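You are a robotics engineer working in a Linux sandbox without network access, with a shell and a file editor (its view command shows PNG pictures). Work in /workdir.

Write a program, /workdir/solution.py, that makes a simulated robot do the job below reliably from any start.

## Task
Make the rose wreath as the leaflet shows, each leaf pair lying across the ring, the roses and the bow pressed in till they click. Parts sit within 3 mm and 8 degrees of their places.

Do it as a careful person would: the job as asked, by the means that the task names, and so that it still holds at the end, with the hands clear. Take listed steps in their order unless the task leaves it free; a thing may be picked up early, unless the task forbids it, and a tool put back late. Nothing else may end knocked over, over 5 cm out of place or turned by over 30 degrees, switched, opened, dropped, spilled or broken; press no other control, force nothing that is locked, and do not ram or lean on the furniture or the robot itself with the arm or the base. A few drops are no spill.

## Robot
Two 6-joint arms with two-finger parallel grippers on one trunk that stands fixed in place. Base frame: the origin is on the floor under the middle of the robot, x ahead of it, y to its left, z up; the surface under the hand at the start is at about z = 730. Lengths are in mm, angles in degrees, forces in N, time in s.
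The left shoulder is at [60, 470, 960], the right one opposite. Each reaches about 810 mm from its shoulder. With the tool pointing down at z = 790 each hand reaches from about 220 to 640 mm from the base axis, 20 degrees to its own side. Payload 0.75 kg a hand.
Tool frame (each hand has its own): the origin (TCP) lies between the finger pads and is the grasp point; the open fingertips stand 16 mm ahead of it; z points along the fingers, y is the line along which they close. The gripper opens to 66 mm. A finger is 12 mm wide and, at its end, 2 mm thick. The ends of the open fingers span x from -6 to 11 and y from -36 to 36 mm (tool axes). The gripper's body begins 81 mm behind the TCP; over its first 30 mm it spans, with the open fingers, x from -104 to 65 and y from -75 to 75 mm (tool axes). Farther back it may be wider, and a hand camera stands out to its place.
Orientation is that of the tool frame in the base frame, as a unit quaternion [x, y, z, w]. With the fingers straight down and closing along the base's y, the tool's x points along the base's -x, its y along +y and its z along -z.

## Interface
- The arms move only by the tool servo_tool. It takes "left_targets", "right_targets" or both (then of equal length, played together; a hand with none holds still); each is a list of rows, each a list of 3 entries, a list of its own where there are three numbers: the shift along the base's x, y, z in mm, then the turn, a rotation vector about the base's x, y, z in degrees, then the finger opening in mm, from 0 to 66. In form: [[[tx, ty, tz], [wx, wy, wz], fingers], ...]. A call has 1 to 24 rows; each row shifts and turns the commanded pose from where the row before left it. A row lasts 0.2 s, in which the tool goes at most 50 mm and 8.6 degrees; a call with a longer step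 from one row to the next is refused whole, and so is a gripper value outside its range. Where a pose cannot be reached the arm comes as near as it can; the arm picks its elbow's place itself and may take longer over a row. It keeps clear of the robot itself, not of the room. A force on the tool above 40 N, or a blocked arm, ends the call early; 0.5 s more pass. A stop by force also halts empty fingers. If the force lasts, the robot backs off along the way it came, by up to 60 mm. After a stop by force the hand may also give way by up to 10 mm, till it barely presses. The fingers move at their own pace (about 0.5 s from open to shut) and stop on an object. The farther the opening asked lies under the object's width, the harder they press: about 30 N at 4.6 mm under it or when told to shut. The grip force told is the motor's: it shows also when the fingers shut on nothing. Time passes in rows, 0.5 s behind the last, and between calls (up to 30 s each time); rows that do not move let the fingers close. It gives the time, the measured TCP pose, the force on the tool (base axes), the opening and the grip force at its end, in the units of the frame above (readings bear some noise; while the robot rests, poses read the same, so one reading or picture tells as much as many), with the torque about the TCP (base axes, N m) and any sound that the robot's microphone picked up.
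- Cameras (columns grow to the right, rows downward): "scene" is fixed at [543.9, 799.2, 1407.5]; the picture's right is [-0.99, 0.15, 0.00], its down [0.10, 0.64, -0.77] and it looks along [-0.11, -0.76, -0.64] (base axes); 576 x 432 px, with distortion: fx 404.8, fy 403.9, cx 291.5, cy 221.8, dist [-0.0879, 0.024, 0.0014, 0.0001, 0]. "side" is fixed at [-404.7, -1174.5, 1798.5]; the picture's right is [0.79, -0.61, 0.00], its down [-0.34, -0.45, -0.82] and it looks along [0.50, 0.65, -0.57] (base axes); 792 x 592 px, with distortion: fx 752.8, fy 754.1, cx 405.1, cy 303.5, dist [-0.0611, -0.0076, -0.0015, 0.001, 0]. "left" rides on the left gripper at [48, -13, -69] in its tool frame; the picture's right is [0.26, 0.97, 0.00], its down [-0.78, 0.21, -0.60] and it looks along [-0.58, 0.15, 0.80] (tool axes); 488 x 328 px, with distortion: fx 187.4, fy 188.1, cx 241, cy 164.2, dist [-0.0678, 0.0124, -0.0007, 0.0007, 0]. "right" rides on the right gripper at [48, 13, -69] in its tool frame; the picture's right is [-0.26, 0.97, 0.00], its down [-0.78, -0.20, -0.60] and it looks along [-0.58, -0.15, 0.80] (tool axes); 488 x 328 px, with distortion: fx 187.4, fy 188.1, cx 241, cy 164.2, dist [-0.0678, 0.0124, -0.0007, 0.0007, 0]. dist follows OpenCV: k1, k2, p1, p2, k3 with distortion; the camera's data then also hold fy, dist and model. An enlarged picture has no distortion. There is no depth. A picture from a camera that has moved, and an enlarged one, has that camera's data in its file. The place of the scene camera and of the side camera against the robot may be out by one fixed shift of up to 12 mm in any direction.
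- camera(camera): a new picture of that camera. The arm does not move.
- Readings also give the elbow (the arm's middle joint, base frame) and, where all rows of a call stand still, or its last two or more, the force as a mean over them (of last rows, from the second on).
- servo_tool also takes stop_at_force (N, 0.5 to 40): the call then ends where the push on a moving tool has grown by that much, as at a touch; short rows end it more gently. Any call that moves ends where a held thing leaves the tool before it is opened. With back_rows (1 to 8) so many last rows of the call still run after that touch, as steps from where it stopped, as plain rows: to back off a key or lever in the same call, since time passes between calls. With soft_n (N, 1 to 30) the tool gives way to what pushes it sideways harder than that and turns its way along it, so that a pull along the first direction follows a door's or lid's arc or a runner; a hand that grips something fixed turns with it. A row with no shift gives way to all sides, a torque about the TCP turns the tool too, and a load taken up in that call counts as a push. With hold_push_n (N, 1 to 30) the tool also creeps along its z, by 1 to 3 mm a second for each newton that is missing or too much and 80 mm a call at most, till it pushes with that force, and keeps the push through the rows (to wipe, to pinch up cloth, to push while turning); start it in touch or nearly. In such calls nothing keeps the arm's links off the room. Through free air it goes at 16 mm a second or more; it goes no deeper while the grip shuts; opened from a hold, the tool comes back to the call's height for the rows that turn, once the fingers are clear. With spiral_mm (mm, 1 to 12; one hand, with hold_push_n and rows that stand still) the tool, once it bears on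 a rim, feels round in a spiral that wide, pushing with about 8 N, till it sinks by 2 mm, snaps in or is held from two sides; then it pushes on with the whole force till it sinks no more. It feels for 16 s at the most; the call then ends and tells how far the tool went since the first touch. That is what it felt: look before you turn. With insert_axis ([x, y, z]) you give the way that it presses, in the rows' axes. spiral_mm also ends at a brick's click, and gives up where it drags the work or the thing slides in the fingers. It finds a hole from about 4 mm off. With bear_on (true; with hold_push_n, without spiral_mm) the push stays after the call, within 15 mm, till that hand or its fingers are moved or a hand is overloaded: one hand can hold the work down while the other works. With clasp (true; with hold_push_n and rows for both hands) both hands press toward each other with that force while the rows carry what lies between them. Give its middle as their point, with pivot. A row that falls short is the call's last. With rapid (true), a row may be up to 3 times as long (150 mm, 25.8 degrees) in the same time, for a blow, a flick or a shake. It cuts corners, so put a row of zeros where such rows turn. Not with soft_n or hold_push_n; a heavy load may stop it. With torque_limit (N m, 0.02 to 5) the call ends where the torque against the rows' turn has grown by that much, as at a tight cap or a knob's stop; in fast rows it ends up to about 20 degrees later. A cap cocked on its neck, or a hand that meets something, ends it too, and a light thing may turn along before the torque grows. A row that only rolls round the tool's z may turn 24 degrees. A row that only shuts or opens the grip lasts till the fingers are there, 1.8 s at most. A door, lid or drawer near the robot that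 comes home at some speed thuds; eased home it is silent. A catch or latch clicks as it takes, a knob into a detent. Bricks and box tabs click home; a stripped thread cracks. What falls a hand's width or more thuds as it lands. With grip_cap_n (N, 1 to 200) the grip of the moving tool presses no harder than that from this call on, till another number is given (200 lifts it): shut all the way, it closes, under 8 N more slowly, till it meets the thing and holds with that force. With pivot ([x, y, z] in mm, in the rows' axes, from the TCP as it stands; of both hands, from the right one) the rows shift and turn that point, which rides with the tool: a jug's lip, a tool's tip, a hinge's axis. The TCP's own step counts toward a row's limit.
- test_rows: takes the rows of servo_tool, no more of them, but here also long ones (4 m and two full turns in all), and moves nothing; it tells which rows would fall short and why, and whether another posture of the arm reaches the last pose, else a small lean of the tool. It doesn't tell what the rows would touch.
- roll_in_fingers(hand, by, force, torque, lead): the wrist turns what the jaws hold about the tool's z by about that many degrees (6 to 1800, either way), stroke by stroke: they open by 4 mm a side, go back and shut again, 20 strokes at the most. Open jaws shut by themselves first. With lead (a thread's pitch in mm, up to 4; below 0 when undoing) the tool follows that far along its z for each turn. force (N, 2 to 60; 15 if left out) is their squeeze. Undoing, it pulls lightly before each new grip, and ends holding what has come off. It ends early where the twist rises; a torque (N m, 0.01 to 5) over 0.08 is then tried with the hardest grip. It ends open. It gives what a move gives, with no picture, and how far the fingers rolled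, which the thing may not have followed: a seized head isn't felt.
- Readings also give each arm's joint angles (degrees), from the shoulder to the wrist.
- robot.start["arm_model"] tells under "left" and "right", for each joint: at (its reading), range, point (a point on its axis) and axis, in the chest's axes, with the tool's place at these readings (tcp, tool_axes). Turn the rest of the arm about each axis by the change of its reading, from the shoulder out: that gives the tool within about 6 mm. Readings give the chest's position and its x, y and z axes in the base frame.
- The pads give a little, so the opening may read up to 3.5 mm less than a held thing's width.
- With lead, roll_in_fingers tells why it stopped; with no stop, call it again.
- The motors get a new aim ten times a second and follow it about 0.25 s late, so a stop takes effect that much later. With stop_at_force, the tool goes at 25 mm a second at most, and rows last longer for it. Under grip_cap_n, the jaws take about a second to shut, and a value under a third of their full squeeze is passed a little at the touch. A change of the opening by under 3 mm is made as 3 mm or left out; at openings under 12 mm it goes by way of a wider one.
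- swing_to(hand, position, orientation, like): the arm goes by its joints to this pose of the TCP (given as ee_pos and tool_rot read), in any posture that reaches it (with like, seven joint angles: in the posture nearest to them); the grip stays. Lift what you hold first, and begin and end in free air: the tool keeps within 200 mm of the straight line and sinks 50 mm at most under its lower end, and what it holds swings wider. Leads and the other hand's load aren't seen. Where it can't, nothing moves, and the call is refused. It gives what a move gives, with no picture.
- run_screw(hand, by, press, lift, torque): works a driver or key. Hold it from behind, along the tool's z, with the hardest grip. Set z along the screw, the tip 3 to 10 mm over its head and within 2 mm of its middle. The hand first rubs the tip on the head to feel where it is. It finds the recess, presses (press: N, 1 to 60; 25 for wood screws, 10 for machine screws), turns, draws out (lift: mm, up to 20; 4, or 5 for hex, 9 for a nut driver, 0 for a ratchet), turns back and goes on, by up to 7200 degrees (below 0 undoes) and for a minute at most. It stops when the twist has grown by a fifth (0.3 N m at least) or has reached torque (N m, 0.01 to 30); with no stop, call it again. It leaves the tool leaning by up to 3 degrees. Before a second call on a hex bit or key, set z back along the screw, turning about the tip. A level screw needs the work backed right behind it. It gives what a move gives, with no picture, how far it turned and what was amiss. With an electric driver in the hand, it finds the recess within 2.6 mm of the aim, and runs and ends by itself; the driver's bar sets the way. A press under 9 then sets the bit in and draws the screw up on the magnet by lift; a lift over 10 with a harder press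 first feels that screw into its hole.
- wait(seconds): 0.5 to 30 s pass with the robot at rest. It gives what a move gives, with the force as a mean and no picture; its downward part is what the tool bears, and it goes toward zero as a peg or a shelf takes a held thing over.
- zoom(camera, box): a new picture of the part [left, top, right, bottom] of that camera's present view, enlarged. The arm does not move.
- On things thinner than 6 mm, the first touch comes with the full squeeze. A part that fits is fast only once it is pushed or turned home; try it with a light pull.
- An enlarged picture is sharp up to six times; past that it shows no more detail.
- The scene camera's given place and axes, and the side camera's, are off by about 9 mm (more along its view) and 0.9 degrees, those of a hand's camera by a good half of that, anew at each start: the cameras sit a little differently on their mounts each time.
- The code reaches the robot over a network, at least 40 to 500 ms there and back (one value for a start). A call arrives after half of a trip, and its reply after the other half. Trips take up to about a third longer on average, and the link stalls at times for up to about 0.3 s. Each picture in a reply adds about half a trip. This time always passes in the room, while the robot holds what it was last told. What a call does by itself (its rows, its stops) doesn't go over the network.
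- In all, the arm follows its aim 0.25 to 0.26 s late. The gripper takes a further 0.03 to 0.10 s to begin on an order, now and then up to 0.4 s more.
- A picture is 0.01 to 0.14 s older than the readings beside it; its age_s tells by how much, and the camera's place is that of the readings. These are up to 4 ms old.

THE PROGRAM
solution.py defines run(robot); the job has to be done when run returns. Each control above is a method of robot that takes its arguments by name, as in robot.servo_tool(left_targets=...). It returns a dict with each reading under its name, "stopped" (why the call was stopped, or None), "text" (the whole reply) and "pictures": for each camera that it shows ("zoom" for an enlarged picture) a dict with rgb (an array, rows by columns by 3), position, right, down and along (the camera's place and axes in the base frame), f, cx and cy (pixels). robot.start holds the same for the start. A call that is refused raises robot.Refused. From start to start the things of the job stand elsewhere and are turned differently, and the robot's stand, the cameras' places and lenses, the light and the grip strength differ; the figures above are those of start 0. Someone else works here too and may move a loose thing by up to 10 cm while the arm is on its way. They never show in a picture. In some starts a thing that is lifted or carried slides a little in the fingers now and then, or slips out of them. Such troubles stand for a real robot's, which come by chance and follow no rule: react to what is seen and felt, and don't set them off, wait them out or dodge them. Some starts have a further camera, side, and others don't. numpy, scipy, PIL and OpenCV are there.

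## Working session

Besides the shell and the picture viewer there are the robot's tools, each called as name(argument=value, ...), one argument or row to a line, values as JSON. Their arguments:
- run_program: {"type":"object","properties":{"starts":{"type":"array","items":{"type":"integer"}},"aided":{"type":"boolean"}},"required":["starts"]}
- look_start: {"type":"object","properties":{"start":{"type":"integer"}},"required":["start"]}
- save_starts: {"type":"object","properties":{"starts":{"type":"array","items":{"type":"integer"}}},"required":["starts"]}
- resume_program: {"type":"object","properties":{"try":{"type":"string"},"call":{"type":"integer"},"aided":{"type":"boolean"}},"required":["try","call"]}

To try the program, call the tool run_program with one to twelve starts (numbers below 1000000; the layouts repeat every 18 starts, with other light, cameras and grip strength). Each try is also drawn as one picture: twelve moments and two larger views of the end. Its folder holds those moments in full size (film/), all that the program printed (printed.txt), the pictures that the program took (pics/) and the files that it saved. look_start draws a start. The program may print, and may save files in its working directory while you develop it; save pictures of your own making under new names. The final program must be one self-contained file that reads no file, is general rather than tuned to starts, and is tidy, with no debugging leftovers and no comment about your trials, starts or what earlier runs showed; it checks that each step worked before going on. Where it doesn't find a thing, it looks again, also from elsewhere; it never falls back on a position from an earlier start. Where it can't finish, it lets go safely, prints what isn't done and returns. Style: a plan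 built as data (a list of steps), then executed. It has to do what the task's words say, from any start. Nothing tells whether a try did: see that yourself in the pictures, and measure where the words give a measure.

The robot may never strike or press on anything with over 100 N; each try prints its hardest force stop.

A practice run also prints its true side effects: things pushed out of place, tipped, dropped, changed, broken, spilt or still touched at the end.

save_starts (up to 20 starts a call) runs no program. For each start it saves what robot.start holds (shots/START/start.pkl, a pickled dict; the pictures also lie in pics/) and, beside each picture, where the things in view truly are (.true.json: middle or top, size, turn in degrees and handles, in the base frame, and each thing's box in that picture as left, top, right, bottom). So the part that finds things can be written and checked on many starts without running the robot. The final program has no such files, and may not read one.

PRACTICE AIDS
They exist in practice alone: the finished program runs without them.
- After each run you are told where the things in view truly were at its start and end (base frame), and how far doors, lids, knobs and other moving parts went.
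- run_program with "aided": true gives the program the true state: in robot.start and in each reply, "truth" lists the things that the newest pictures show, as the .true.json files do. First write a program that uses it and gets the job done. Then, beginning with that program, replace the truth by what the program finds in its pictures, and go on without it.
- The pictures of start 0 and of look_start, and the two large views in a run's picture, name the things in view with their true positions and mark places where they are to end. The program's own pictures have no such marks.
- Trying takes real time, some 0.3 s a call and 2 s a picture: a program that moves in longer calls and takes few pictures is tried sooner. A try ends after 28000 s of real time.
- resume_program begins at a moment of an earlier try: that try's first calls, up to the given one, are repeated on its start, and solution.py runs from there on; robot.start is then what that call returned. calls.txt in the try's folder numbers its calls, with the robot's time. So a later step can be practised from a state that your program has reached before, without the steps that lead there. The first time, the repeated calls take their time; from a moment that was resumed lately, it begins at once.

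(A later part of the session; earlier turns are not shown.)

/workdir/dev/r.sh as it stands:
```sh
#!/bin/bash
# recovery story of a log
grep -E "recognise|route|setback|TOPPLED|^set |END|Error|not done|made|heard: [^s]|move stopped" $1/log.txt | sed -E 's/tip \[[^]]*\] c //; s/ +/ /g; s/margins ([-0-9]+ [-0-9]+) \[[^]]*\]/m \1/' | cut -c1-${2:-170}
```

run_program(
  starts=[0,3,9,11,13,14],
  aided=true,
)

```text
start 0: the program ran to its end; ended at 4534 s after 3093 calls; force stops 0; side effects: none; picture: runs/032_start0/film.png
truly, at the start (base frame, mm): leaf pair middle [381.0, -189.0, 745.0], turned 33.0 degrees; leaf pair middle [593.0, -223.0, 752.0], turned 122.0 degrees; leaf pair middle [473.0, -225.0, 755.0], turned -90.0 degrees; leaf pair middle [535.0, -225.0, 755.0], turned -90.0 degrees; leaf pair middle [378.0, -376.0, 752.0], turned 96.0 degrees; leaf pair middle [496.0, -418.0, 746.0], turned -13.0 degrees; leaf pair middle [548.0, -360.0, 752.0], turned 12.0 degrees; ribbon bow middle [541.0, 198.0, 747.0], turned 152.0 degrees; pink rose middle [364.0, 355.0, 759.0], turned -90.0 degrees; red rose middle [578.0, 372.0, 756.0], turned -16.0 degrees; pink rose middle [499.0, 444.0, 750.0], turned -116.0 degrees; pink rose middle [364.0, 275.0, 759.0], turned -90.0 degrees; red rose middle [401.0, 448.0, 750.0], turned 36.0 degrees; pink rose middle [578.0, 276.0, 756.0], turned 130.0 degrees; wreath ring middle [483.0, 0.0, 744.0], turned -90.0 degrees; wreath project board middle [464.0, 0.0, 741.0], turned -90.0 degrees
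truly, at the end (base frame, mm): leaf pair middle [533.0, -78.0, 755.0], turned -52.0 degrees; leaf pair middle [379.0, 42.0, 755.0], turned -24.0 degrees; leaf pair middle [569.0, 1.0, 755.0], turned -176.0 degrees; leaf pair middle [446.0, 98.0, 755.0], turned -81.0 degrees; leaf pair middle [448.0, -98.0, 755.0], turned -100.0 degrees; leaf pair middle [380.0, -45.0, 755.0], turned -155.0 degrees; leaf pair middle [530.0, 79.0, 755.0], turned 51.0 degrees; ribbon bow middle [541.0, 198.0, 747.0], turned 152.0 degrees; pink rose middle [560.0, -43.0, 759.0], turned -84.0 degrees; red rose middle [577.0, 372.0, 756.0], turned -16.0 degrees; pink rose middle [499.0, 444.0, 750.0], turned -116.0 degrees; pink rose middle [506.0, 381.0, 756.0], turned -12.0 degrees; red rose middle [401.0, 448.0, 750.0], turned 36.0 degrees; pink rose middle [559.0, 45.0, 759.0], turned 76.0 degrees

start 3: the program ran to its end; ended at 5453 s after 2984 calls; force stops 0; side effects: none; picture: runs/032_start3/film.png
truly, at the start (base frame, mm): leaf pair middle [309.0, -333.0, 743.0], turned 79.0 degrees; leaf pair middle [411.0, -225.0, 755.0], turned -90.0 degrees; leaf pair middle [381.0, -449.0, 746.0], turned 63.0 degrees; leaf pair middle [561.0, -278.0, 752.0], turned 78.0 degrees; leaf pair middle [349.0, -340.0, 755.0], turned -90.0 degrees; leaf pair middle [411.0, -340.0, 755.0], turned -90.0 degrees; leaf pair middle [465.0, -419.0, 746.0], turned 79.0 degrees; ribbon bow middle [350.0, 200.0, 756.0], turned -90.0 degrees; pink rose middle [415.0, 394.0, 756.0], turned -36.0 degrees; red rose middle [585.0, 356.0, 756.0], turned -163.0 degrees; pink rose middle [585.0, 442.0, 750.0], turned -31.0 degrees; pink rose middle [485.0, 433.0, 750.0],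 turned 177.0 degrees; red rose middle [449.0, 274.0, 759.0], turned -90.0 degrees; pink rose middle [588.0, 272.0, 756.0], turned -147.0 degrees; wreath ring middle [483.0, 0.0, 744.0], turned -90.0 degrees; wreath project board middle [464.0, 0.0, 741.0], turned -90.0 degrees
truly, at the end (base frame, mm): leaf pair middle [536.0, -78.0, 755.0], turned -48.0 degrees; leaf pair middle [570.0, 3.0, 755.0], turned -179.0 degrees; leaf pair middle [452.0, -101.0, 755.0], turned -112.0 degrees; leaf pair middle [529.0, 79.0, 755.0], turned 84.0 degrees; leaf pair middle [381.0, -50.0, 755.0], turned -152.0 degrees; leaf pair middle [443.0, 94.0, 755.0], turned 104.0 degrees; leaf pair middle [379.0, 38.0, 755.0], turned 154.0 degrees; ribbon bow middle [350.0, 200.0, 756.0], turned -90.0 degrees; pink rose middle [562.0, -42.0, 759.0], turned -116.0 degrees; red rose middle [585.0, 356.0, 756.0], turned -163.0 degrees; pink rose middle [412.0, -82.0, 759.0], turned 21.0 degrees; pink rose middle [448.0, -60.0, 748.0], turned -15.0 degrees; red rose middle [449.0, 274.0, 759.0], turned -90.0 degrees; pink rose middle [558.0, 46.0, 759.0], turned 60.0 degrees

start 9: the program ran to its end; ended at 8395 s after 4888 calls; force stops 0; side effects: none; picture: runs/032_start9/film.png
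truly, at the start (base frame, mm): leaf pair middle [598.0, -254.0, 752.0], turned -174.0 degrees; leaf pair middle [411.0, -225.0, 755.0], turned -90.0 degrees; leaf pair middle [324.0, -206.0, 752.0], turned 89.0 degrees; leaf pair middle [558.0, -341.0, 752.0], turned -65.0 degrees; leaf pair middle [349.0, -340.0, 755.0], turned -90.0 degrees; leaf pair middle [425.0, -375.0, 745.0], turned 34.0 degrees; leaf pair middle [500.0, -280.0, 752.0], turned 83.0 degrees; ribbon bow middle [417.0, 181.0, 747.0], turned 104.0 degrees; pink rose middle [364.0, 354.0, 759.0], turned -90.0 degrees; red rose middle [405.0, 439.0, 750.0], turned -73.0 degrees; pink rose middle [528.0, 417.0, 750.0], turned 9.0 degrees; pink rose middle [364.0, 274.0, 759.0], turned -90.0 degrees; red rose middle [449.0, 274.0, 759.0], turned -90.0 degrees; pink rose middle [534.0, 274.0, 759.0], turned -90.0 degrees; wreath ring middle [483.0, 0.0, 744.0], turned -90.0 degrees; wreath project board middle [464.0, 0.0, 741.0], turned -90.0 degrees
truly, at the end (base frame, mm): leaf pair middle [432.0, -131.0, 765.0], turned -96.0 degrees; leaf pair middle [531.0, -11.0, 767.0], turned 12.0 degrees; leaf pair middle [390.0, 59.0, 758.0], turned -61.0 degrees; leaf pair middle [349.0, -94.0, 767.0], turned -149.0 degrees; leaf pair middle [336.0, -9.0, 757.0], turned 148.0 degrees; leaf pair middle [477.0, 58.0, 763.0], turned 72.0 degrees; leaf pair middle [510.0, -95.0, 768.0], turned -38.0 degrees; ribbon bow middle [338.0, -169.0, 753.0], turned 129.0 degrees; pink rose middle [389.0, -122.0, 766.0], turned -11.0 degrees; red rose middle [475.0, -123.0, 771.0], turned -70.0 degrees; pink rose middle [355.0, 31.0, 760.0], turned -178.0 degrees; pink rose middle [511.0, 29.0, 768.0], turned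 -175.0 degrees; red rose middle [434.0, 68.0, 763.0], turned -38.0 degrees; pink rose middle [530.0, -56.0, 772.0], turned -63.0 degrees

start 11: the program ran to its end; ended at 1973 s after 1264 calls; force stops 0; side effects: none; picture: runs/032_start11/film.png
truly, at the start (base frame, mm): leaf pair middle [286.0, -242.0, 752.0], turned 161.0 degrees; leaf pair middle [361.0, -175.0, 755.0], turned -90.0 degrees; leaf pair middle [565.0, -202.0, 752.0], turned 17.0 degrees; leaf pair middle [529.0, -275.0, 752.0], turned 32.0 degrees; leaf pair middle [303.0, -322.0, 752.0], turned 67.0 degrees; leaf pair middle [361.0, -290.0, 755.0], turned -90.0 degrees; leaf pair middle [433.0, -326.0, 752.0], turned 174.0 degrees; ribbon bow middle [349.0, 234.0, 753.0], turned -88.0 degrees; pink rose middle [376.0, 496.0, 750.0], turned 165.0 degrees; red rose middle [399.0, 404.0, 759.0], turned -90.0 degrees; pink rose middle [542.0, 426.0, 756.0], turned -156.0 degrees; pink rose middle [314.0, 324.0, 759.0], turned -90.0 degrees; red rose middle [514.0, 500.0, 750.0], turned 28.0 degrees; pink rose middle [484.0, 324.0, 759.0], turned -90.0 degrees; wreath ring middle [433.0, 50.0, 744.0], turned -90.0 degrees; wreath project board middle [414.0, 50.0, 741.0], turned -90.0 degrees
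truly, at the end (base frame, mm): leaf pair middle [326.0, 91.0, 755.0], turned 154.0 degrees; leaf pair middle [517.0, 50.0, 755.0], turned -180.0 degrees; leaf pair middle [393.0, 147.0, 755.0], turned 104.0 degrees; leaf pair middle [481.0, -28.0, 755.0], turned 129.0 degrees; leaf pair middle [396.0, -49.0, 755.0], turned 77.0 degrees; leaf pair middle [328.0, 4.0, 755.0], turned -153.0 degrees; leaf pair middle [482.0, -247.0, 745.0], turned -179.0 degrees; ribbon bow middle [349.0, 234.0, 753.0], turned -88.0 degrees; pink rose middle [376.0, 496.0, 750.0], turned 165.0 degrees; red rose middle [399.0, 404.0, 759.0], turned -90.0 degrees; pink rose middle [543.0, 426.0, 756.0], turned -156.0 degrees; pink rose middle [314.0, 324.0, 759.0], turned -90.0 degrees; red rose middle [514.0, 500.0, 750.0], turned 28.0 degrees; pink rose middle [484.0, 324.0, 759.0], turned -90.0 degrees; wreath project board middle [414.0, 50.0, 741.0], turned -90.0 degrees

start 13: the program ran to its end; ended at 4829 s after 2652 calls; force stops 0; side effects: none; picture: runs/032_start13/film.png
truly, at the start (base frame, mm): leaf pair middle [295.0, -274.0, 746.0], turned -89.0 degrees; leaf pair middle [429.0, -198.0, 748.0], turned 119.0 degrees; leaf pair middle [473.0, -225.0, 755.0], turned -90.0 degrees; leaf pair middle [573.0, -220.0, 745.0], turned 67.0 degrees; leaf pair middle [349.0, -340.0, 755.0], turned -90.0 degrees; leaf pair middle [411.0, -340.0, 755.0], turned -90.0 degrees; leaf pair middle [516.0, -388.0, 752.0], turned 29.0 degrees; ribbon bow middle [343.0, 174.0, 753.0], turned -173.0 degrees; pink rose middle [585.0, 420.0, 750.0], turned 133.0 degrees; red rose middle [510.0, 438.0, 750.0], turned 41.0 degrees; pink rose middle [423.0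, 415.0, 750.0], turned 178.0 degrees; pink rose middle [345.0, 309.0, 756.0], turned -12.0 degrees; red rose middle [563.0, 307.0, 756.0], turned -154.0 degrees; pink rose middle [347.0, 415.0, 750.0], turned -86.0 degrees; wreath ring middle [483.0, 0.0, 744.0], turned -90.0 degrees; wreath project board middle [464.0, 0.0, 741.0], turned -90.0 degrees
truly, at the end (base frame, mm): leaf pair middle [528.0, -81.0, 755.0], turned 129.0 degrees; leaf pair middle [449.0, 98.0, 755.0], turned 103.0 degrees; leaf pair middle [568.0, -4.0, 755.0], turned 179.0 degrees; leaf pair middle [442.0, -96.0, 755.0], turned 76.0 degrees; leaf pair middle [380.0, 46.0, 755.0], turned -24.0 degrees; leaf pair middle [377.0, -41.0, 755.0], turned 25.0 degrees; leaf pair middle [379.0, 105.0, 745.0], turned 16.0 degrees; ribbon bow middle [343.0, 174.0, 753.0], turned -173.0 degrees; pink rose middle [585.0, 420.0, 750.0], turned 133.0 degrees; red rose middle [510.0, 438.0, 750.0], turned 41.0 degrees; pink rose middle [423.0, 415.0, 750.0], turned 178.0 degrees; pink rose middle [345.0, 309.0, 756.0], turned -12.0 degrees; red rose middle [563.0, 307.0, 756.0], turned -154.0 degrees; pink rose middle [347.0, 415.0, 750.0], turned -86.0 degrees

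start 14: the program ran to its end; ended at 4653 s after 3014 calls; force stops 0; side effects: none; picture: runs/032_start14/film.png
truly, at the start (base frame, mm): leaf pair middle [362.0, -158.0, 744.0], turned -111.0 degrees; leaf pair middle [461.0, -175.0, 755.0], turned -90.0 degrees; leaf pair middle [391.0, -341.0, 752.0], turned -124.0 degrees; leaf pair middle [649.0, -243.0, 752.0], turned 115.0 degrees; leaf pair middle [573.0, -281.0, 752.0], turned 62.0 degrees; leaf pair middle [461.0, -290.0, 755.0], turned -90.0 degrees; leaf pair middle [505.0, -389.0, 746.0], turned -6.0 degrees; ribbon bow middle [538.0, 240.0, 747.0], turned -134.0 degrees; pink rose middle [414.0, 404.0, 759.0], turned -90.0 degrees; red rose middle [579.0, 496.0, 750.0], turned -45.0 degrees; pink rose middle [644.0, 385.0, 756.0], turned -64.0 degrees; pink rose middle [414.0, 324.0, 759.0], turned -90.0 degrees; red rose middle [556.0, 369.0, 756.0], turned -89.0 degrees; pink rose middle [481.0, 499.0, 750.0], turned 31.0 degrees; wreath ring middle [533.0, 50.0, 744.0], turned -90.0 degrees; wreath project board middle [514.0, 50.0, 741.0], turned -90.0 degrees
truly, at the end (base frame, mm): leaf pair middle [498.0, -50.0, 755.0], turned 77.0 degrees; leaf pair middle [582.0, -28.0, 755.0], turned -49.0 degrees; leaf pair middle [404.0, 122.0, 748.0], turned -141.0 degrees; leaf pair middle [429.0, 3.0, 755.0], turned 25.0 degrees; leaf pair middle [580.0, 128.0, 755.0], turned -128.0 degrees; leaf pair middle [428.0, 91.0, 755.0], turned 164.0 degrees; leaf pair middle [619.0, 51.0, 755.0], turned 178.0 degrees; ribbon bow middle [538.0, 240.0, 747.0], turned -134.0 degrees; pink rose middle [414.0, 405.0, 759.0], turned -90.0 degrees; red rose middle [579.0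, 496.0, 750.0], turned -45.0 degrees; pink rose middle [644.0, 386.0, 756.0], turned -64.0 degrees; pink rose middle [414.0, 325.0, 759.0], turned -90.0 degrees; red rose middle [556.0, 370.0, 756.0], turned -89.0 degrees; pink rose middle [481.0, 499.0, 750.0], turned 31.0 degrees
```

```bash
cd /workdir; for s in 11 13 14; do echo "=== $s"; dev/r.sh runs/032_start$s 150 | grep -A400 -m1 DROPPED | grep -v "^set leaf" | head -42; dev/r.sh runs/032_start$s 150 | grep setback | sed 's/[0-9]//g' | sort | uniq -c | sort -rn | head -4; done
```

```text
=== 11
 setback: DROPPED on purpose at [ 58. -300.]
 #252 recognise 0.95 [ 456.9 -253.8 751.6] yaw -0.4 tilt 0.8 TRUE leaf [ 456.8 -253.3 752. ] yaw 0.0 tilt 0
 #252 route 1.68 right hole 12 spin 75 pitch -14 h 27.5 roll 0 picklean 13 m 22 12 tilt 0 w 13 
 #290 recognise 0.89 [ 340.4 -295.2 754.9] yaw 89.8 tilt 0.4 TRUE leaf [ 340.8 -295.3 755. ] yaw -90.0 tilt 0
 #290 route 0.16 right hole 8 spin 0 pitch 2 h 24.5 roll 0 picklean 2 m 31 17 tilt 0 w 13 
 setback: DROPPED on purpose at [ 60. -332.]
 #329 recognise 0.94 [ 459.5 -288.2 752. ] yaw 0.1 tilt 0.5 TRUE leaf [ 459.8 -288.3 752. ] yaw 180.0 tilt 0
 #329 route 0.01 right hole 8 spin 0 pitch 2 h 24.5 roll 0 picklean 2 m 31 17 tilt 0 w 13 
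 #361 recognise 0.94 [ 412.3 -331.5 751.8] yaw -5.7 tilt 0.4 TRUE leaf [ 412.8 -331.3 752. ] yaw 174.0 tilt 0
 #361 route 0.17 right hole 10 spin -180 pitch 2 h 24.5 roll 0 picklean 2 m 17 18 tilt 0 w 13 
 setback: DROPPED on purpose at [ 63. -281.]
 setback: the right hand has no place from which to look at [189. -35. 752.]
 #391 recognise 0.83 [ 282.1 -327. 752.3] yaw 67.1 tilt 0.7 TRUE leaf [ 282.8 -327.3 752. ] yaw 67.0 tilt 0
 #391 route 0.01 right hole 10 spin 0 pitch 2 h 24.5 roll 0 picklean 2 m 23 18 tilt 0 w 13 
 setback: the right hand has no place from which to look at [189. -35. 752.]
 setback: the right hand has no place from which to look at [189. -35. 752.]
 setback: the right hand has no place from which to look at [189. -35. 752.]
 setback: the right hand has no place from which to look at [189. -35. 752.]
 setback: the right hand has no place from which to look at [189. -35. 752.]
 setback: the right hand has no place from which to look at [189. -35. 752.]
 setback: the right hand has no place from which to look at [189. -35. 752.]
 setback: the right hand has no place from which to look at [189. -35. 752.]
 setback: the right hand has no place from which to look at [189. -35. 752.]
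 setback: the right hand has no place from which to look at [189. -35. 752.]
 setback: the right hand has no place from which to look at [189. -35. 752.]
 setback: the right hand has no place from which to look at [189. -35. 752.]
 setback: the right hand has no place from which to look at [189. -35. 752.]
 setback: the right hand has no place from which to look at [189. -35. 752.]
 setback: the right hand has no place from which to look at [189. -35. 752.]
 setback: the right hand has no place from which to look at [189. -35. 752.]
 setback: the right hand has no place from which to look at [189. -35. 752.]
 setback: the right hand has no place from which to look at [189. -35. 752.]
 setback: the right hand has no place from which to look at [189. -35. 752.]
 setback: the right hand has no place from which to look at [189. -35. 752.]
 setback: the right hand has no place from which to look at [189. -35. 752.]
 setback: the right hand has no place from which to look at [189. -35. 752.]
 setback: the right hand has no place from which to look at [189. -35. 752.]
 setback: the right hand has no place from which to look at [189. -35. 752.]
 setback: the right hand has no place from which to look at [189. -35. 752.]
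 setback: the right hand has no place from which to look at [189. -35. 752.]
 setback: the right hand has no place from which to look at [189. -35. 752.]
 setback: the right hand has no place from which to look at [189. -35. 752.]
    121  setback: the right hand has no place from which to look at [. -. .]
      3  setback: DROPPED on purpose at [ . -.]
=== 13
 setback: DROPPED on purpose at [ 95. -293.]
 #258 recognise 0.85 [ 558.9 -268.4 744.9] yaw -164.1 tilt 65.9 TRUE leaf [ 559.1 -268.4 745. ] yaw -164.0 tilt 65
 #258 route 4.00 right hole 12 spin -105 pitch 35 h 28.5 roll 0 picklean 33 m 14 16 tilt 0 w 13 
 #294 recognise 0.93 [ 406.8 -331.2 754.7] yaw 89.6 tilt 1.2 TRUE leaf [ 407.1 -331.4 755. ] yaw -90.0 tilt 0
 #294 route 1.72 right hole 6 spin -120 pitch -14 h 27.5 roll 0 picklean 13 m 38 14 tilt 0 w 13 
 setback: DROPPED on purpose at [ 55. -315.]
 #332 recognise 0.93 [ 344.6 -331. 755.1] yaw 89.9 tilt 0.4 TRUE leaf [ 345.1 -331.4 755. ] yaw -90.0 tilt 0
 #332 route 1.73 right hole 6 spin 30 pitch -14 h 26.5 roll 0 picklean 14 m 29 9 tilt 0 w 13 
 #376 recognise 0.95 [ 511.3 -379.5 752.6] yaw 28.5 tilt 0.3 TRUE leaf [ 512.1 -379.4 752. ] yaw 29.0 tilt 0
 #376 route 0.01 right hole 8 spin 0 pitch 2 h 24.5 roll 0 picklean 2 m 31 18 tilt 0 w 13 
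 setback: DROPPED on purpose at [-118. 32.]
 #414 recognise 0.45 [340. 39.1 758.1] yaw 17.6 tilt 152.5 TRUE leaf [342.1 41.6 752. ] yaw 17.0 tilt 29
 setback: there is no leaf pair where one was expected
 #439 recognise 0.86 [ 529.5 -322. 744.7] yaw 22.3 tilt 65.3 TRUE leaf [ 530.1 -321.4 745. ] yaw -157.0 tilt 65
 #439 route 3.12 right hole 8 spin 90 pitch -35 h 26.5 roll 0 picklean 30 m 17 22 tilt 0 w 13 
 #474 recognise 0.76 [342.7 41.8 751.3] yaw 17.4 tilt 28.8 TRUE leaf [342.1 41.6 752. ] yaw 17.0 tilt 29
 #474 route 2.05 left hole 2 spin 60 pitch -22 h 28.5 roll 0 picklean 17 m 21 15 tilt 0 w 13 
 setback: DROPPED on purpose at [-87. 89.]
 #512 recognise 0.07 [395.3 116.9 786.6] yaw 26.1 tilt 121.4 TRUE leaf [375.1 113.6 745. ] yaw 16.0 tilt 65
 setback: there is no leaf pair where one was expected
 #535 recognise 0.17 [426.1 111.4 758.1] yaw 43.4 tilt 9.2 TRUE leaf [445.1 106.6 755. ] yaw 103.0 tilt 0
 setback: there is no leaf pair where one was expected
 #559 recognise 0.07 [420. 101.8 770.3] yaw -165.9 tilt 47.1 TRUE leaf [445.1 106.6 755. ] yaw 103.0 tilt 0
 setback: there is no leaf pair where one was expected
 #597 recognise 0.07 [399.7 116.4 782.3] yaw 22.6 tilt 124.2 TRUE leaf [375.1 113.6 745. ] yaw 16.0 tilt 65
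 setback: there is no leaf pair where one was expected
 #635 recognise 0.02 [ 447.1 -585.7 773.1] yaw -39.6 tilt 64.6 TRUE leaf [438.1 -87.4 755. ] yaw 76.0 tilt 0
 setback: there is no leaf pair where one was expected
 #673 recognise 0.10 [397.4 109.6 784.5] yaw 50.5 tilt 162.5 TRUE leaf [375.1 113.6 745. ] yaw 16.0 tilt 65
 setback: there is no leaf pair where one was expected
 #711 recognise 0.02 [ 384.3 -593.4 790.4] yaw 58.8 tilt 47.3 TRUE leaf [438.1 -87.4 755. ] yaw 76.0 tilt 0
 setback: there is no leaf pair where one was expected
 #749 recognise 0.10 [403.3 108.6 777.7] yaw 45.2 tilt 165.7 TRUE leaf [375.1 113.6 745. ] yaw 16.0 tilt 65
 setback: there is no leaf pair where one was expected
 #772 recognise 0.09 [404. 113.4 782.6] yaw 46.3 tilt 161.1 TRUE leaf [375.1 113.6 745. ] yaw 16.0 tilt 65
 setback: there is no leaf pair where one was expected
 #810 recognise 0.11 [395.3 110.4 788.5] yaw 47.9 tilt 165.9 TRUE leaf [375.1 113.6 745. ] yaw 16.0 tilt 65
 setback: there is no leaf pair where one was expected
 #847 recognise 0.17 [428.2 110.1 754.7] yaw 44.9 tilt 5.2 TRUE leaf [445.1 106.6 755. ] yaw 103.0 tilt 0
 setback: there is no leaf pair where one was expected
 #885 recognise 0.09 [396. 111.1 788. ] yaw 49.0 tilt 160.6 TRUE leaf [375.1 113.6 745. ] yaw 16.0 tilt 65
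 setback: there is no leaf pair where one was expected
     60  setback: there is no leaf pair where one was expected
      2  setback: DROPPED on purpose at [-. .]
      2  setback: DROPPED on purpose at [ . -.]
=== 14
 setback: DROPPED on purpose at [ 47. -358.]
 #322 recognise 0.94 [ 444. -291.5 754.5] yaw 90.0 tilt 0.3 TRUE leaf [ 444.3 -291.8 755. ] yaw -90.0 tilt 0
 #322 route 3.75 right hole 6 spin 75 pitch 30 h 27.5 roll 0 picklean 30 m 17 7 tilt 0 w 13 
 #358 recognise 0.95 [ 548.3 -310.5 751.3] yaw 40.0 tilt 0.3 TRUE leaf [ 548.3 -310.8 752. ] yaw 40.0 tilt 0
 #358 route 5.47 right hole None spin 0 pitch 2 h 24.5 roll 0 picklean 2 m 19 22 tilt 0 w 13 
 #389 recognise 0.95 [367.4 -71. 751.8] yaw -160.1 tilt 1.3 TRUE leaf [367.3 -70.8 752. ] yaw 20.0 tilt 0
 #389 route 2.43 left hole 2 spin -60 pitch -22 h 28.5 roll 0 picklean 23 m 12 13 tilt 0 w 13 
 setback: DROPPED on purpose at [ 32. 107.]
 #433 recognise 0.92 [551.5 177.3 748. ] yaw 121.7 tilt 122.6 TRUE leaf [552.3 177.2 748. ] yaw -58.0 tilt 123
 #433 route 7.72 left hole None spin -120 pitch 120 h 4.0 roll 0 picklean 26 m 20 17 tilt 72 w 6 TOPPLE 
 #451 TOPPLED g 2.5
 #457 recognise 0.88 [363.4 -65.8 744.8] yaw 72.5 tilt 64.5 TRUE leaf [364.3 -65.8 745. ] yaw -108.0 tilt 65
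 #457 route 10.94 right hole None spin -90 pitch 70 h 27.5 roll 0 picklean 5 m 20 21 tilt 65 w 13 
 #486 recognise 0.77 [368.4 -76.9 744.2] yaw -159.4 tilt 64.9 TRUE leaf [368.3 -76.8 745. ] yaw 21.0 tilt 65
 #486 route 3.33 left hole 2 spin -90 pitch 35 h 27.5 roll 0 picklean 30 m 16 17 tilt 0 w 13 
 #523 recognise 0.95 [ 373.8 -342.6 751.6] yaw 56.1 tilt 0.3 TRUE leaf [ 374.3 -342.8 752. ] yaw -124.0 tilt 0
 #523 route 7.58 right hole None spin -180 pitch 2 h 24.5 roll 0 picklean 2 m 20 21 tilt 0 w 13 
 #554 recognise 0.94 [367. -73.1 752.4] yaw 120.2 tilt 0.8 TRUE leaf [367.3 -72.8 752. ] yaw -60.0 tilt 0
 #554 route 4.47 left hole 0 spin -210 pitch 44 h 25.5 roll 0 picklean 44 m 15 6 tilt 0 w 13 
 setback: DROPPED on purpose at [-90. 50.]
 #595 recognise 0.14 [406.2 112.6 772.1] yaw -145.9 tilt 55.0 TRUE leaf [411.3 89.2 755. ] yaw 164.0 tilt 0
 setback: there is no leaf pair where one was expected
 #618 recognise 0.96 [ 488. -390.8 745.3] yaw -6.4 tilt 0.2 TRUE leaf [ 488.3 -390.8 746. ] yaw -6.0 tilt 0
 #618 route 7.58 right hole None spin 0 pitch 2 h 24.5 roll 0 picklean 2 m 31 22 tilt 0 w 13 
 #654 recognise 0.95 [366.9 -70.9 751.8] yaw 120.4 tilt 0.3 TRUE leaf [367.3 -70.8 752. ] yaw 120.0 tilt 0
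 #654 route 4.45 left hole 0 spin -210 pitch 44 h 25.5 roll 0 picklean 44 m 16 6 tilt 0 w 13 
 #694 recognise 0.08 [397.8 111.6 771.9] yaw 54.9 tilt 128.3 TRUE leaf [387.3 120.2 748. ] yaw -141.0 tilt 123
 setback: there is no leaf pair where one was expected
 #733 recognise 0.18 [411.3 88.2 755.2] yaw 56.0 tilt 2.7 TRUE leaf [411.3 89.2 755. ] yaw 164.0 tilt 0
 setback: there is no leaf pair where one was expected
 #772 recognise 0.15 [407.8 111.9 771.4] yaw -143.3 tilt 58.1 TRUE leaf [411.3 89.2 755. ] yaw 164.0 tilt 0
 setback: there is no leaf pair where one was expected
 #811 recognise 0.16 [410.9 88.8 756. ] yaw 58.6 tilt 3.6 TRUE leaf [411.3 89.2 755. ] yaw 164.0 tilt 0
 setback: there is no leaf pair where one was expected
 #850 recognise 0.14 [408.4 112.3 770.9] yaw -141.9 tilt 55.8 TRUE leaf [411.3 89.2 755. ] yaw 164.0 tilt 0
 setback: there is no leaf pair where one was expected
 #889 recognise 0.20 [411.1 88.4 755.2] yaw 59.4 tilt 2.6 TRUE leaf [411.3 89.2 755. ] yaw 164.0 tilt 0
 setback: there is no leaf pair where one was expected
 #928 recognise 0.07 [396.1 113.9 780.1] yaw 53.3 tilt 125.3 TRUE leaf [387.3 120.2 748. ] yaw -141.0 tilt 123
 setback: there is no leaf pair where one was expected
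 #967 recognise 0.18 [411.2 88.5 755.5] yaw 57.6 tilt 3.8 TRUE leaf [411.3 89.2 755. ] yaw 164.0 tilt 0
 setback: there is no leaf pair where one was expected
     61  setback: there is no leaf pair where one was expected
      1  setback: the leaf pair got away from the closing fingers
      1  setback: DROPPED on purpose at [-. .]
      1  setback: DROPPED on purpose at [ . .]
```

```bash
cd /workdir; for s in 0 3; do echo "=== $s"; dev/r.sh runs/032_start$s 160 | grep -A400 -m1 "^set pink" | head -48; dev/r.sh runs/032_start$s 150 | grep setback | sed 's/[0-9]//g' | sort | uniq -c | sort -rn | head -6; done
```

```text
=== 0
set pink rose 1 of 4
 #542 recognise 0.90 [356.3 284.6 757.8] yaw 56.8 tilt 0.4 TRUE pink [356. 283. 759.] yaw -90.0 tilt 0
 #542 route 1.63 left hole 1 spin -108 pitch -29 h 27.0 roll 0 picklean 29 m 28 11 tilt 0 w 44 
 setback: DROPPED on purpose at [-37. 153.]
 #581 recognise 0.92 [415.4 173.6 748. ] yaw -78.4 tilt 56.5 TRUE pink [414. 174. 748.] yaw -149.0 tilt 57
 #581 route 4.36 left hole 13 spin -180 pitch 44 h 27.0 roll 0 picklean 14 m 17 3 tilt 0 w 44 
 setback: DROPPED on purpose at [ 37. 379.]
 #624 recognise 0.89 [571.4 284. 755. ] yaw -12.6 tilt 0.5 TRUE pink [570. 284. 756.] yaw 130.0 tilt 0
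 #624 route 1.65 left hole 1 spin -144 pitch -22 h 27.0 roll 0 picklean 22 m 23 7 tilt 0 w 44 
set pink rose 2 of 4
 #687 recognise 0.89 [356.2 365.1 757.8] yaw 57.4 tilt 0.9 TRUE pink [356. 363. 759.] yaw -90.0 tilt 0
 #687 route 1.23 left hole 9 spin 36 pitch -22 h 27.0 roll 0 picklean 21 m 30 9 tilt 0 w 44 
 setback: DROPPED on purpose at [-68. -96.]
 #727 recognise 0.88 [388.1 -79.9 771.4] yaw 27.2 tilt 1.0 TRUE pink [388. -81. 772.] yaw -47.0 tilt 0
 #727 route 1.44 right hole 13 spin -72 pitch 24 h 27.0 roll 0 picklean 24 m 22 9 tilt 0 w 44 
 setback: DROPPED on purpose at [-84. 49.]
 #767 recognise 0.71 [390.1 69.1 763.9] yaw -122.6 tilt 55.3 TRUE pink [391. 70. 764.] yaw -3.0 tilt 57
 #767 route 4.10 left hole 13 spin -180 pitch 48 h 27.0 roll 0 picklean 8 m 17 5 tilt 0 w 44 
set pink rose 3 of 4
 #833 recognise 0.35 [490.8 398.7 757.5] yaw 118.8 tilt 36.8 TRUE pink [498. 390. 756.] yaw -12.0 tilt 0
 setback: there is no pink rose where one was expected
 #870 recognise 0.37 [492.3 398.5 756.2] yaw 61.0 tilt 33.8 TRUE pink [498. 390. 756.] yaw -12.0 tilt 0
 setback: there is no pink rose where one was expected
 #909 recognise 0.27 [496.6 394.8 762.3] yaw 58.5 tilt 35.7 TRUE pink [498. 390. 756.] yaw -12.0 tilt 0
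 setback: there is no pink rose where one was expected
 #946 recognise 0.36 [492.2 398.4 756.5] yaw 59.6 tilt 33.9 TRUE pink [498. 390. 756.] yaw -12.0 tilt 0
 setback: there is no pink rose where one was expected
 #985 recognise 0.36 [491.9 398.7 757. ] yaw 55.8 tilt 35.4 TRUE pink [498. 390. 756.] yaw -12.0 tilt 0
 setback: there is no pink rose where one was expected
 #1022 recognise 0.35 [492. 398.8 756.7] yaw 59.1 tilt 35.2 TRUE pink [498. 390. 756.] yaw -12.0 tilt 0
 setback: there is no pink rose where one was expected
 #1061 recognise 0.35 [490.7 398.9 757.8] yaw 120.7 tilt 37.7 TRUE pink [498. 390. 756.] yaw -12.0 tilt 0
 setback: there is no pink rose where one was expected
 #1098 recognise 0.37 [492. 398.5 756.7] yaw 58.3 tilt 35.5 TRUE pink [498. 390. 756.] yaw -12.0 tilt 0
 setback: there is no pink rose where one was expected
 #1137 recognise 0.35 [490.7 398.7 757.6] yaw 122.5 tilt 37.3 TRUE pink [498. 390. 756.] yaw -12.0 tilt 0
 setback: there is no pink rose where one was expected
 #1174 recognise 0.36 [492.1 398.4 756.4] yaw 60.8 tilt 34.0 TRUE pink [498. 390. 756.] yaw -12.0 tilt 0
 setback: there is no pink rose where one was expected
 #1213 recognise 0.37 [492.3 398.6 756.3] yaw 60.6 tilt 34.6 TRUE pink [498. 390. 756.] yaw -12.0 tilt 0
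 setback: there is no pink rose where one was expected
 #1250 recognise 0.36 [493.2 398. 756.1] yaw 60.1 tilt 31.9 TRUE pink [498. 390. 756.] yaw -12.0 tilt 0
 setback: there is no pink rose where one was expected
 #1289 recognise 0.35 [490.8 399. 757.9] yaw 116.3 tilt 37.1 TRUE pink [498. 390. 756.] yaw -12.0 tilt 0
 setback: there is no pink rose where one was expected
 #1326 recognise 0.37 [491.8 398.5 756.6] yaw 57.4 tilt 35.6 TRUE pink [498. 390. 756.] yaw -12.0 tilt 0
 setback: there is no pink rose where one was expected
 #1365 recognise 0.34 [491.3 399. 757.2] yaw 121.9 tilt 36.3 TRUE pink [498. 390. 756.] yaw -12.0 tilt 0
     60  setback: there is no pink rose where one was expected
      2  setback: DROPPED on purpose at [-. .]
      2  setback: DROPPED on purpose at [-. -.]
      2  setback: DROPPED on purpose at [ -. -.]
      1  setback: DROPPED on purpose at [ . .]
      1  setback: DROPPED on purpose at [ . -.]
=== 3
set pink rose 1 of 4
 #715 recognise 0.92 [588.8 275.3 755.6] yaw -1.4 tilt 0.2 TRUE pink [588.2 275.7 756. ] yaw -147.0 tilt 0
 #715 route 1.63 left hole 1 spin -144 pitch -29 h 27.0 roll 0 picklean 29 m 20 11 tilt 0 w 44 
 setback: DROPPED on purpose at [100. 282.]
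 #757 recognise 0.90 [569.4 287.5 755.4] yaw 72.0 tilt 1.5 TRUE pink [568.2 286.7 756. ] yaw -146.0 tilt 0
 #757 route 1.68 left hole 1 spin -216 pitch -29 h 27.0 roll 0 picklean 30 m 23 11 tilt 0 w 44 
 setback: DROPPED on purpose at [ 17. 145.]
 #798 recognise 0.93 [485.9 149.6 755.4] yaw 19.3 tilt 1.5 TRUE pink [484.2 149.7 756. ] yaw 162.0 tilt 0
 #798 route 1.63 left hole 1 spin 36 pitch 24 h 27.0 roll 0 picklean 24 m 16 7 tilt 0 w 44 
set pink rose 2 of 4
 #854 recognise 0.90 [415.9 398.1 754.9] yaw 38.8 tilt 1.5 TRUE pink [415.2 397.7 756. ] yaw -36.0 tilt 0
 #854 route 1.26 left hole 9 spin -108 pitch -22 h 27.0 roll 0 picklean 21 m 36 9 tilt 0 w 44 
 setback: DROPPED on purpose at [14. 24.]
 #891 recognise 0.78 [502. 26.1 748.9] yaw 164.5 tilt 54.8 TRUE pink [502.2 25.7 749. ] yaw 154.0 tilt 57
 #891 route 3.61 right hole None spin -145 pitch 74 h 27.0 roll 0 picklean 30 m 8 16 tilt 46 w 43 TOPPLE SNATCH 0.9 at [ 2. 2.3 27. ] cva -62
 #912 TOPPLED g 25.8
 #919 recognise 0.80 [470.1 7.1 747.8] yaw 143.2 tilt 54.3 TRUE pink [470.2 6.7 749. ] yaw 146.0 tilt 57
 #919 route 6.09 right hole 5 spin -144 pitch 55 h 27.0 roll 0 picklean 17 m 4 14 tilt 0 w 44 
 setback: DROPPED on purpose at [ 78. -39.]
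 #961 recognise 0.79 [553.7 -50.8 764.8] yaw 85.5 tilt 54.9 TRUE pink [553.2 -51.3 765. ] yaw -177.0 tilt 56
 #961 route 2.70 right hole None spin -45 pitch 9 h 27.8 roll 0 picklean 30 m 15 9 tilt 56 w 32 TOPPLE SNATCH 1.0 at [ 1.3 2. 27.8] cva 16
 #982 TOPPLED g 21.7
 #990 recognise 0.92 [472.2 -3.8 748.6] yaw -52.8 tilt 55.5 TRUE pink [472.2 -3.3 749. ] yaw -57.0 tilt 57
 #990 route 4.43 right hole 13 spin -180 pitch 48 h 27.0 roll 0 picklean 11 m 3 13 tilt 0 w 44 
set pink rose 3 of 4
 #1047 recognise 0.90 [486.8 436.9 748.6] yaw 35.6 tilt 0.7 TRUE pink [485.2 436.7 750. ] yaw 177.0 tilt 0
 #1047 route 1.26 left hole 9 spin -72 pitch -22 h 27.0 roll 0 picklean 21 m 22 9 tilt 0 w 44 
 setback: DROPPED on purpose at [-35. -71.]
 #1088 recognise 0.69 [446.8 -56.5 748.5] yaw -166.5 tilt 53.1 TRUE pink [448.2 -56.3 748. ] yaw -15.0 tilt 55
 setback: neither hand can take the pink rose as it lies
 #1112 recognise 0.90 [585.6 446.3 748.4] yaw 45.1 tilt 0.7 TRUE pink [585.2 445.7 750. ] yaw -31.0 tilt 0
 #1112 route 2.80 left hole 9 spin 72 pitch -29 h 27.0 roll 0 picklean 29 m 24 5 tilt 0 w 44 
set pink rose 4 of 4
 #1167 recognise 0.85 [411.9 -78.8 759. ] yaw 23.5 tilt 0.9 TRUE pink [412.2 -78.3 759. ] yaw 21.0 tilt 0
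 setback: neither hand can take the pink rose as it lies
 #1194 recognise 0.86 [412. -78.9 759.2] yaw 23.9 tilt 0.7 TRUE pink [412.2 -78.3 759. ] yaw 21.0 tilt 0
 setback: neither hand can take the pink rose as it lies
 #1227 recognise 0.86 [411.9 -78.7 759. ] yaw 23.5 tilt 2.1 TRUE pink [412.2 -78.3 759. ] yaw 21.0 tilt 0
 setback: neither hand can take the pink rose as it lies
 #1260 recognise 0.87 [411.8 -78.7 759.5] yaw 23.6 tilt 1.1 TRUE pink [412.2 -78.3 759. ] yaw 21.0 tilt 0
 setback: neither hand can take the pink rose as it lies
 #1293 recognise 0.83 [411.9 -78.5 758.6] yaw 23.6 tilt 2.2 TRUE pink [412.2 -78.3 759. ] yaw 21.0 tilt 0
 setback: neither hand can take the pink rose as it lies
 #1324 recognise 0.88 [411.9 -78.8 759.2] yaw 23.4 tilt 1.3 TRUE pink [412.2 -78.3 759. ] yaw 21.0 tilt 0
 setback: neither hand can take the pink rose as it lies
 #1353 recognise 0.85 [412. -78.9 759.2] yaw 23.9 tilt 1.8 TRUE pink [412.2 -78.3 759. ] yaw 21.0 tilt 0
 setback: neither hand can take the pink rose as it lies
 #1386 recognise 0.84 [411.9 -78.7 759. ] yaw 23.3 tilt 1.6 TRUE pink [412.2 -78.3 759. ] yaw 21.0 tilt 0
     61  setback: neither hand can take the pink rose as it lies
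      3  setback: DROPPED on purpose at [ . -.]
      2  setback: DROPPED on purpose at [. .]
      2  setback: DROPPED on purpose at [ -. -.]
      1  setback: the leaf pair sits too far askew in the fingers
      1  setback: the leaf pair is no longer where it was seen
```

```bash
cd /workdir; python3 -c "
import cv2,numpy as np
a=[cv2.imread('runs/032_start13/o%03d_rec.jpg'%n) for n in (414,512)]+[cv2.imread('runs/032_start14/o595_rec.jpg')]
cv2.imwrite('tmp/v.png',np.vstack(a))"
```

```text
(no output)
```

View /workdir/tmp/v.png

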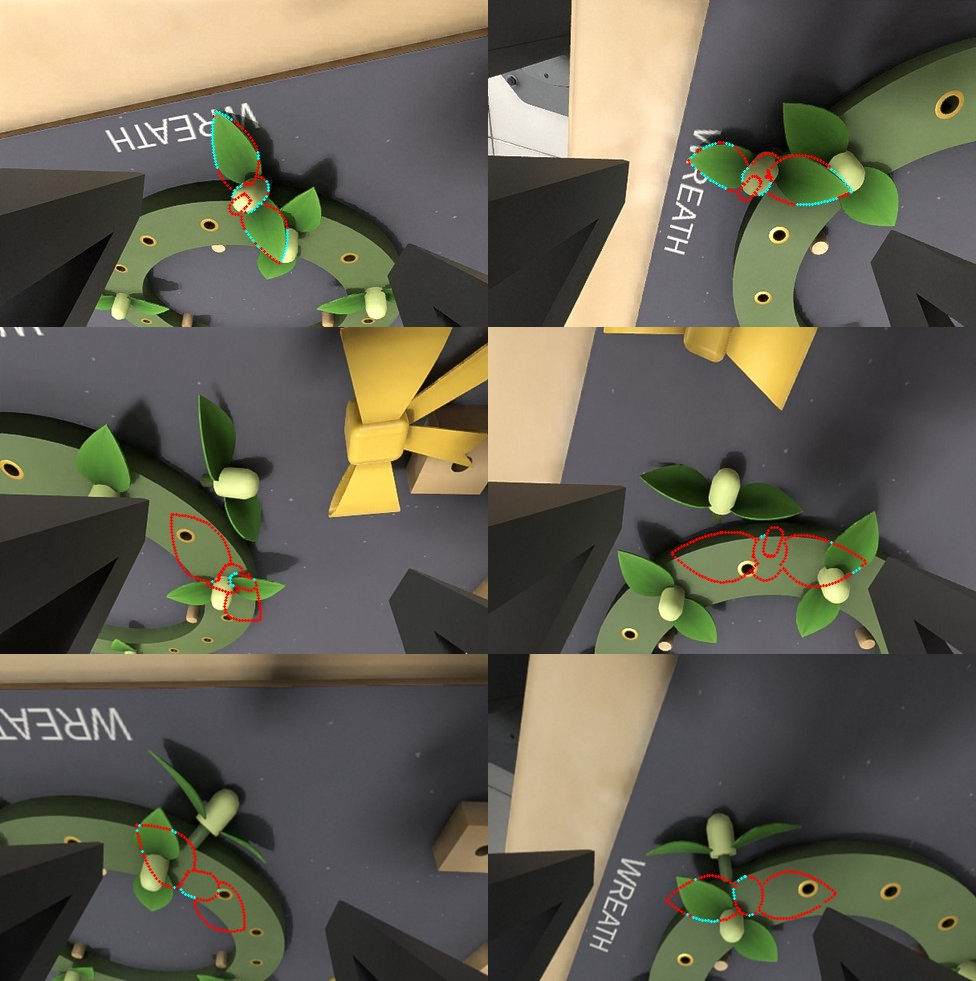

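```bash
cd /workdir; grep -n "track" runs/032_start9/log.txt | grep -v "\[0. 0. 0.\]" | head -5; dev/r.sh runs/032_start9 150 | grep setback | sed 's/[0-9]//g' | sort | uniq -c | sort -rn | head -12; dev/r.sh runs/032_start9 165 | grep -E "TOPPL|setback|^set|not done|made" | grep -v "no pink rose where\|no red rose where" | cut -c1-150 | head -70
```

```text
     48  setback: there is no bow where one was expected
      5  setback: the bow is no longer where it was seen
      4  setback: DROPPED on purpose at [. .]
      4  setback: DROPPED on purpose at [-. .]
      3  setback: DROPPED on purpose at [ . -.]
      2  setback: the bow does not come to lie so that it can be set
      2  setback: DROPPED on purpose at [-. -.]
      2  setback: DROPPED on purpose at [ . .]
      1  setback: there is no pink rose where one was expected
      1  setback: the pink rose got away from the closing fingers
      1  setback: the left arm did not get there: stopped in row  (left hand): the held thing left the tool; the commanded pose is now the measured one
      1  setback: the bow got away from the closing fingers
set leaf pair 1 of 7
set leaf pair 2 of 7
set leaf pair 3 of 7
set leaf pair 4 of 7
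 setback: DROPPED on purpose at [21. 38.]
set leaf pair 5 of 7
 setback: DROPPED on purpose at [ 96. -156.]
set leaf pair 6 of 7
 setback: DROPPED on purpose at [ 94. -280.]
set leaf pair 7 of 7
 setback: DROPPED on purpose at [-63. -5.]
set pink rose 1 of 4
 setback: DROPPED on purpose at [-96. 195.]
 setback: DROPPED on purpose at [-60. 191.]
 #736 route 2.39 left hole None spin -82 pitch 28 h 28.2 roll 0 picklean 0 m 32 16 tilt 47 w 33 TOPPLE SNATCH 1.4 at [ 1.4 1.6 28.2] cva -23
 #753 TOPPLED g 22.8
set pink rose 2 of 4
 setback: DROPPED on purpose at [104. 159.]
 setback: DROPPED on purpose at [ 18. -51.]
 setback: the pink rose got away from the closing fingers
set pink rose 3 of 4
 setback: DROPPED on purpose at [23. 82.]
set pink rose 4 of 4
 setback: DROPPED on purpose at [ 23. 296.]
 #1195 route 2.72 left hole None spin -239 pitch 17 h 29.1 roll 0 picklean 15 m 24 16 tilt 41 w 33 TOPPLE SNATCH 1.0 at [ 1.1 -0.4 29.1] cva 16
 #1212 TOPPLED g 22.8
set red rose 1 of 2
 setback: DROPPED on purpose at [-15. 109.]
set red rose 2 of 2
 setback: DROPPED on purpose at [-15. -49.]
 setback: DROPPED on purpose at [ -12. -113.]
set bow 1 of 1
 setback: DROPPED on purpose at [ 92. 177.]
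 setback: DROPPED on purpose at [25. 98.]
 #1659 route 8.81 left hole None spin -210 pitch -135 h 4.0 roll 0 picklean 45 m 16 15 tilt 80 w 6 TOPPLE 
 #1677 TOPPLED g 4.6
 setback: there is no bow where one was expected
 #1713 route 8.83 right hole None spin -120 pitch -135 h 4.0 roll 0 picklean 39 m 16 16 tilt 87 w 6 TOPPLE 
 #1730 TOPPLED g 4.6
 #1736 route 3.23 left hole None spin -181 pitch -15 h 20.3 roll 0 picklean 30 m 15 15 tilt 47 w 47 TOPPLE SNATCH 0.6 at [ -0.9 -10.7 20.3] cva -1
 #1753 TOPPLED g 22.0
 #1759 route 2.83 left hole None spin -166 pitch -41 h 21.0 roll 0 picklean 30 m 13 15 tilt 56 w 40 TOPPLE SNATCH 0.6 at [-0.2 -7.2 21. ] cva 8
 #1776 TOPPLED g 23.6
 #1783 route 2.79 left hole None spin -166 pitch -40 h 21.1 roll 0 picklean 30 m 13 15 tilt 57 w 40 TOPPLE SNATCH 0.6 at [-0.2 -7. 21.1] cva 8
 #1798 TOPPLED g 23.6
 #1805 route 3.16 left hole None spin -163 pitch -43 h 21.3 roll 0 picklean 30 m 13 15 tilt 56 w 40 TOPPLE SNATCH 0.9 at [-0. -7. 21.3] cva 10
 setback: the left arm did not get there: stopped in row 3 (left hand): the held thing left the tool; the commanded pose is now the measured one
 #1852 route 8.59 right hole None spin -90 pitch 135 h 4.0 roll 0 picklean 45 m 21 13 tilt 80 w 6 TOPPLE 
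 #1870 TOPPLED g 4.9
 setback: DROPPED on purpose at [-108. 57.]
 #1924 route 0.90 left hole None spin 0 pitch 2 h 31.0 roll 0 picklean 22 m 18 34 tilt 2 w 17 TOPPLE 
 #1943 TOPPLED g 17.1
 #1948 route 1.01 left hole None spin 0 pitch -50 h 33.0 roll 0 picklean 4 m 37 34 tilt 50 w 17 TOPPLE 
 #1966 TOPPLED g 17.1
 #1971 route 1.02 left hole None spin -180 pitch 40 h 34.0 roll 0 picklean 5 m 35 33 tilt 40 w 17 TOPPLE 
 #1990 TOPPLED g 17.1
 #1995 route 1.02 left hole None spin -180 pitch 40 h 34.0 roll 0 picklean 5 m 30 33 tilt 40 w 17 TOPPLE 
 setback: the bow is no longer where it was seen
 #2032 route 1.02 left hole None spin -180 pitch 40 h 34.0 roll 0 picklean 5 m 30 33 tilt 40 w 17 TOPPLE 
 #2052 TOPPLED g 17.1
 #2057 route 1.02 left hole None spin -180 pitch 40 h 34.0 roll 0 picklean 5 m 30 33 tilt 40 w 17 TOPPLE 
 #2076 TOPPLED g 17.1
 #2081 route 1.02 left hole None spin -180 pitch 40 h 34.0 roll 0 picklean 5 m 31 33 tilt 40 w 17 TOPPLE 
 setback: the bow is no longer where it was seen
 #2116 route 1.02 left hole None spin -180 pitch 40 h 34.0 roll 0 picklean 4 m 31 33 tilt 40 w 17 TOPPLE 
 #2132 TOPPLED g 17.1
 #2137 route 1.02 left hole None spin -180 pitch 40 h 34.0 roll 0 picklean 5 m 31 33 tilt 40 w 17 TOPPLE 
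 #2155 TOPPLED g 17.1
 #2160 route 1.02 left hole None spin -180 pitch 40 h 34.0 roll 0 picklean 5 m 30 33 tilt 40 w 17 TOPPLE 
 #2177 TOPPLED g 17.5
```

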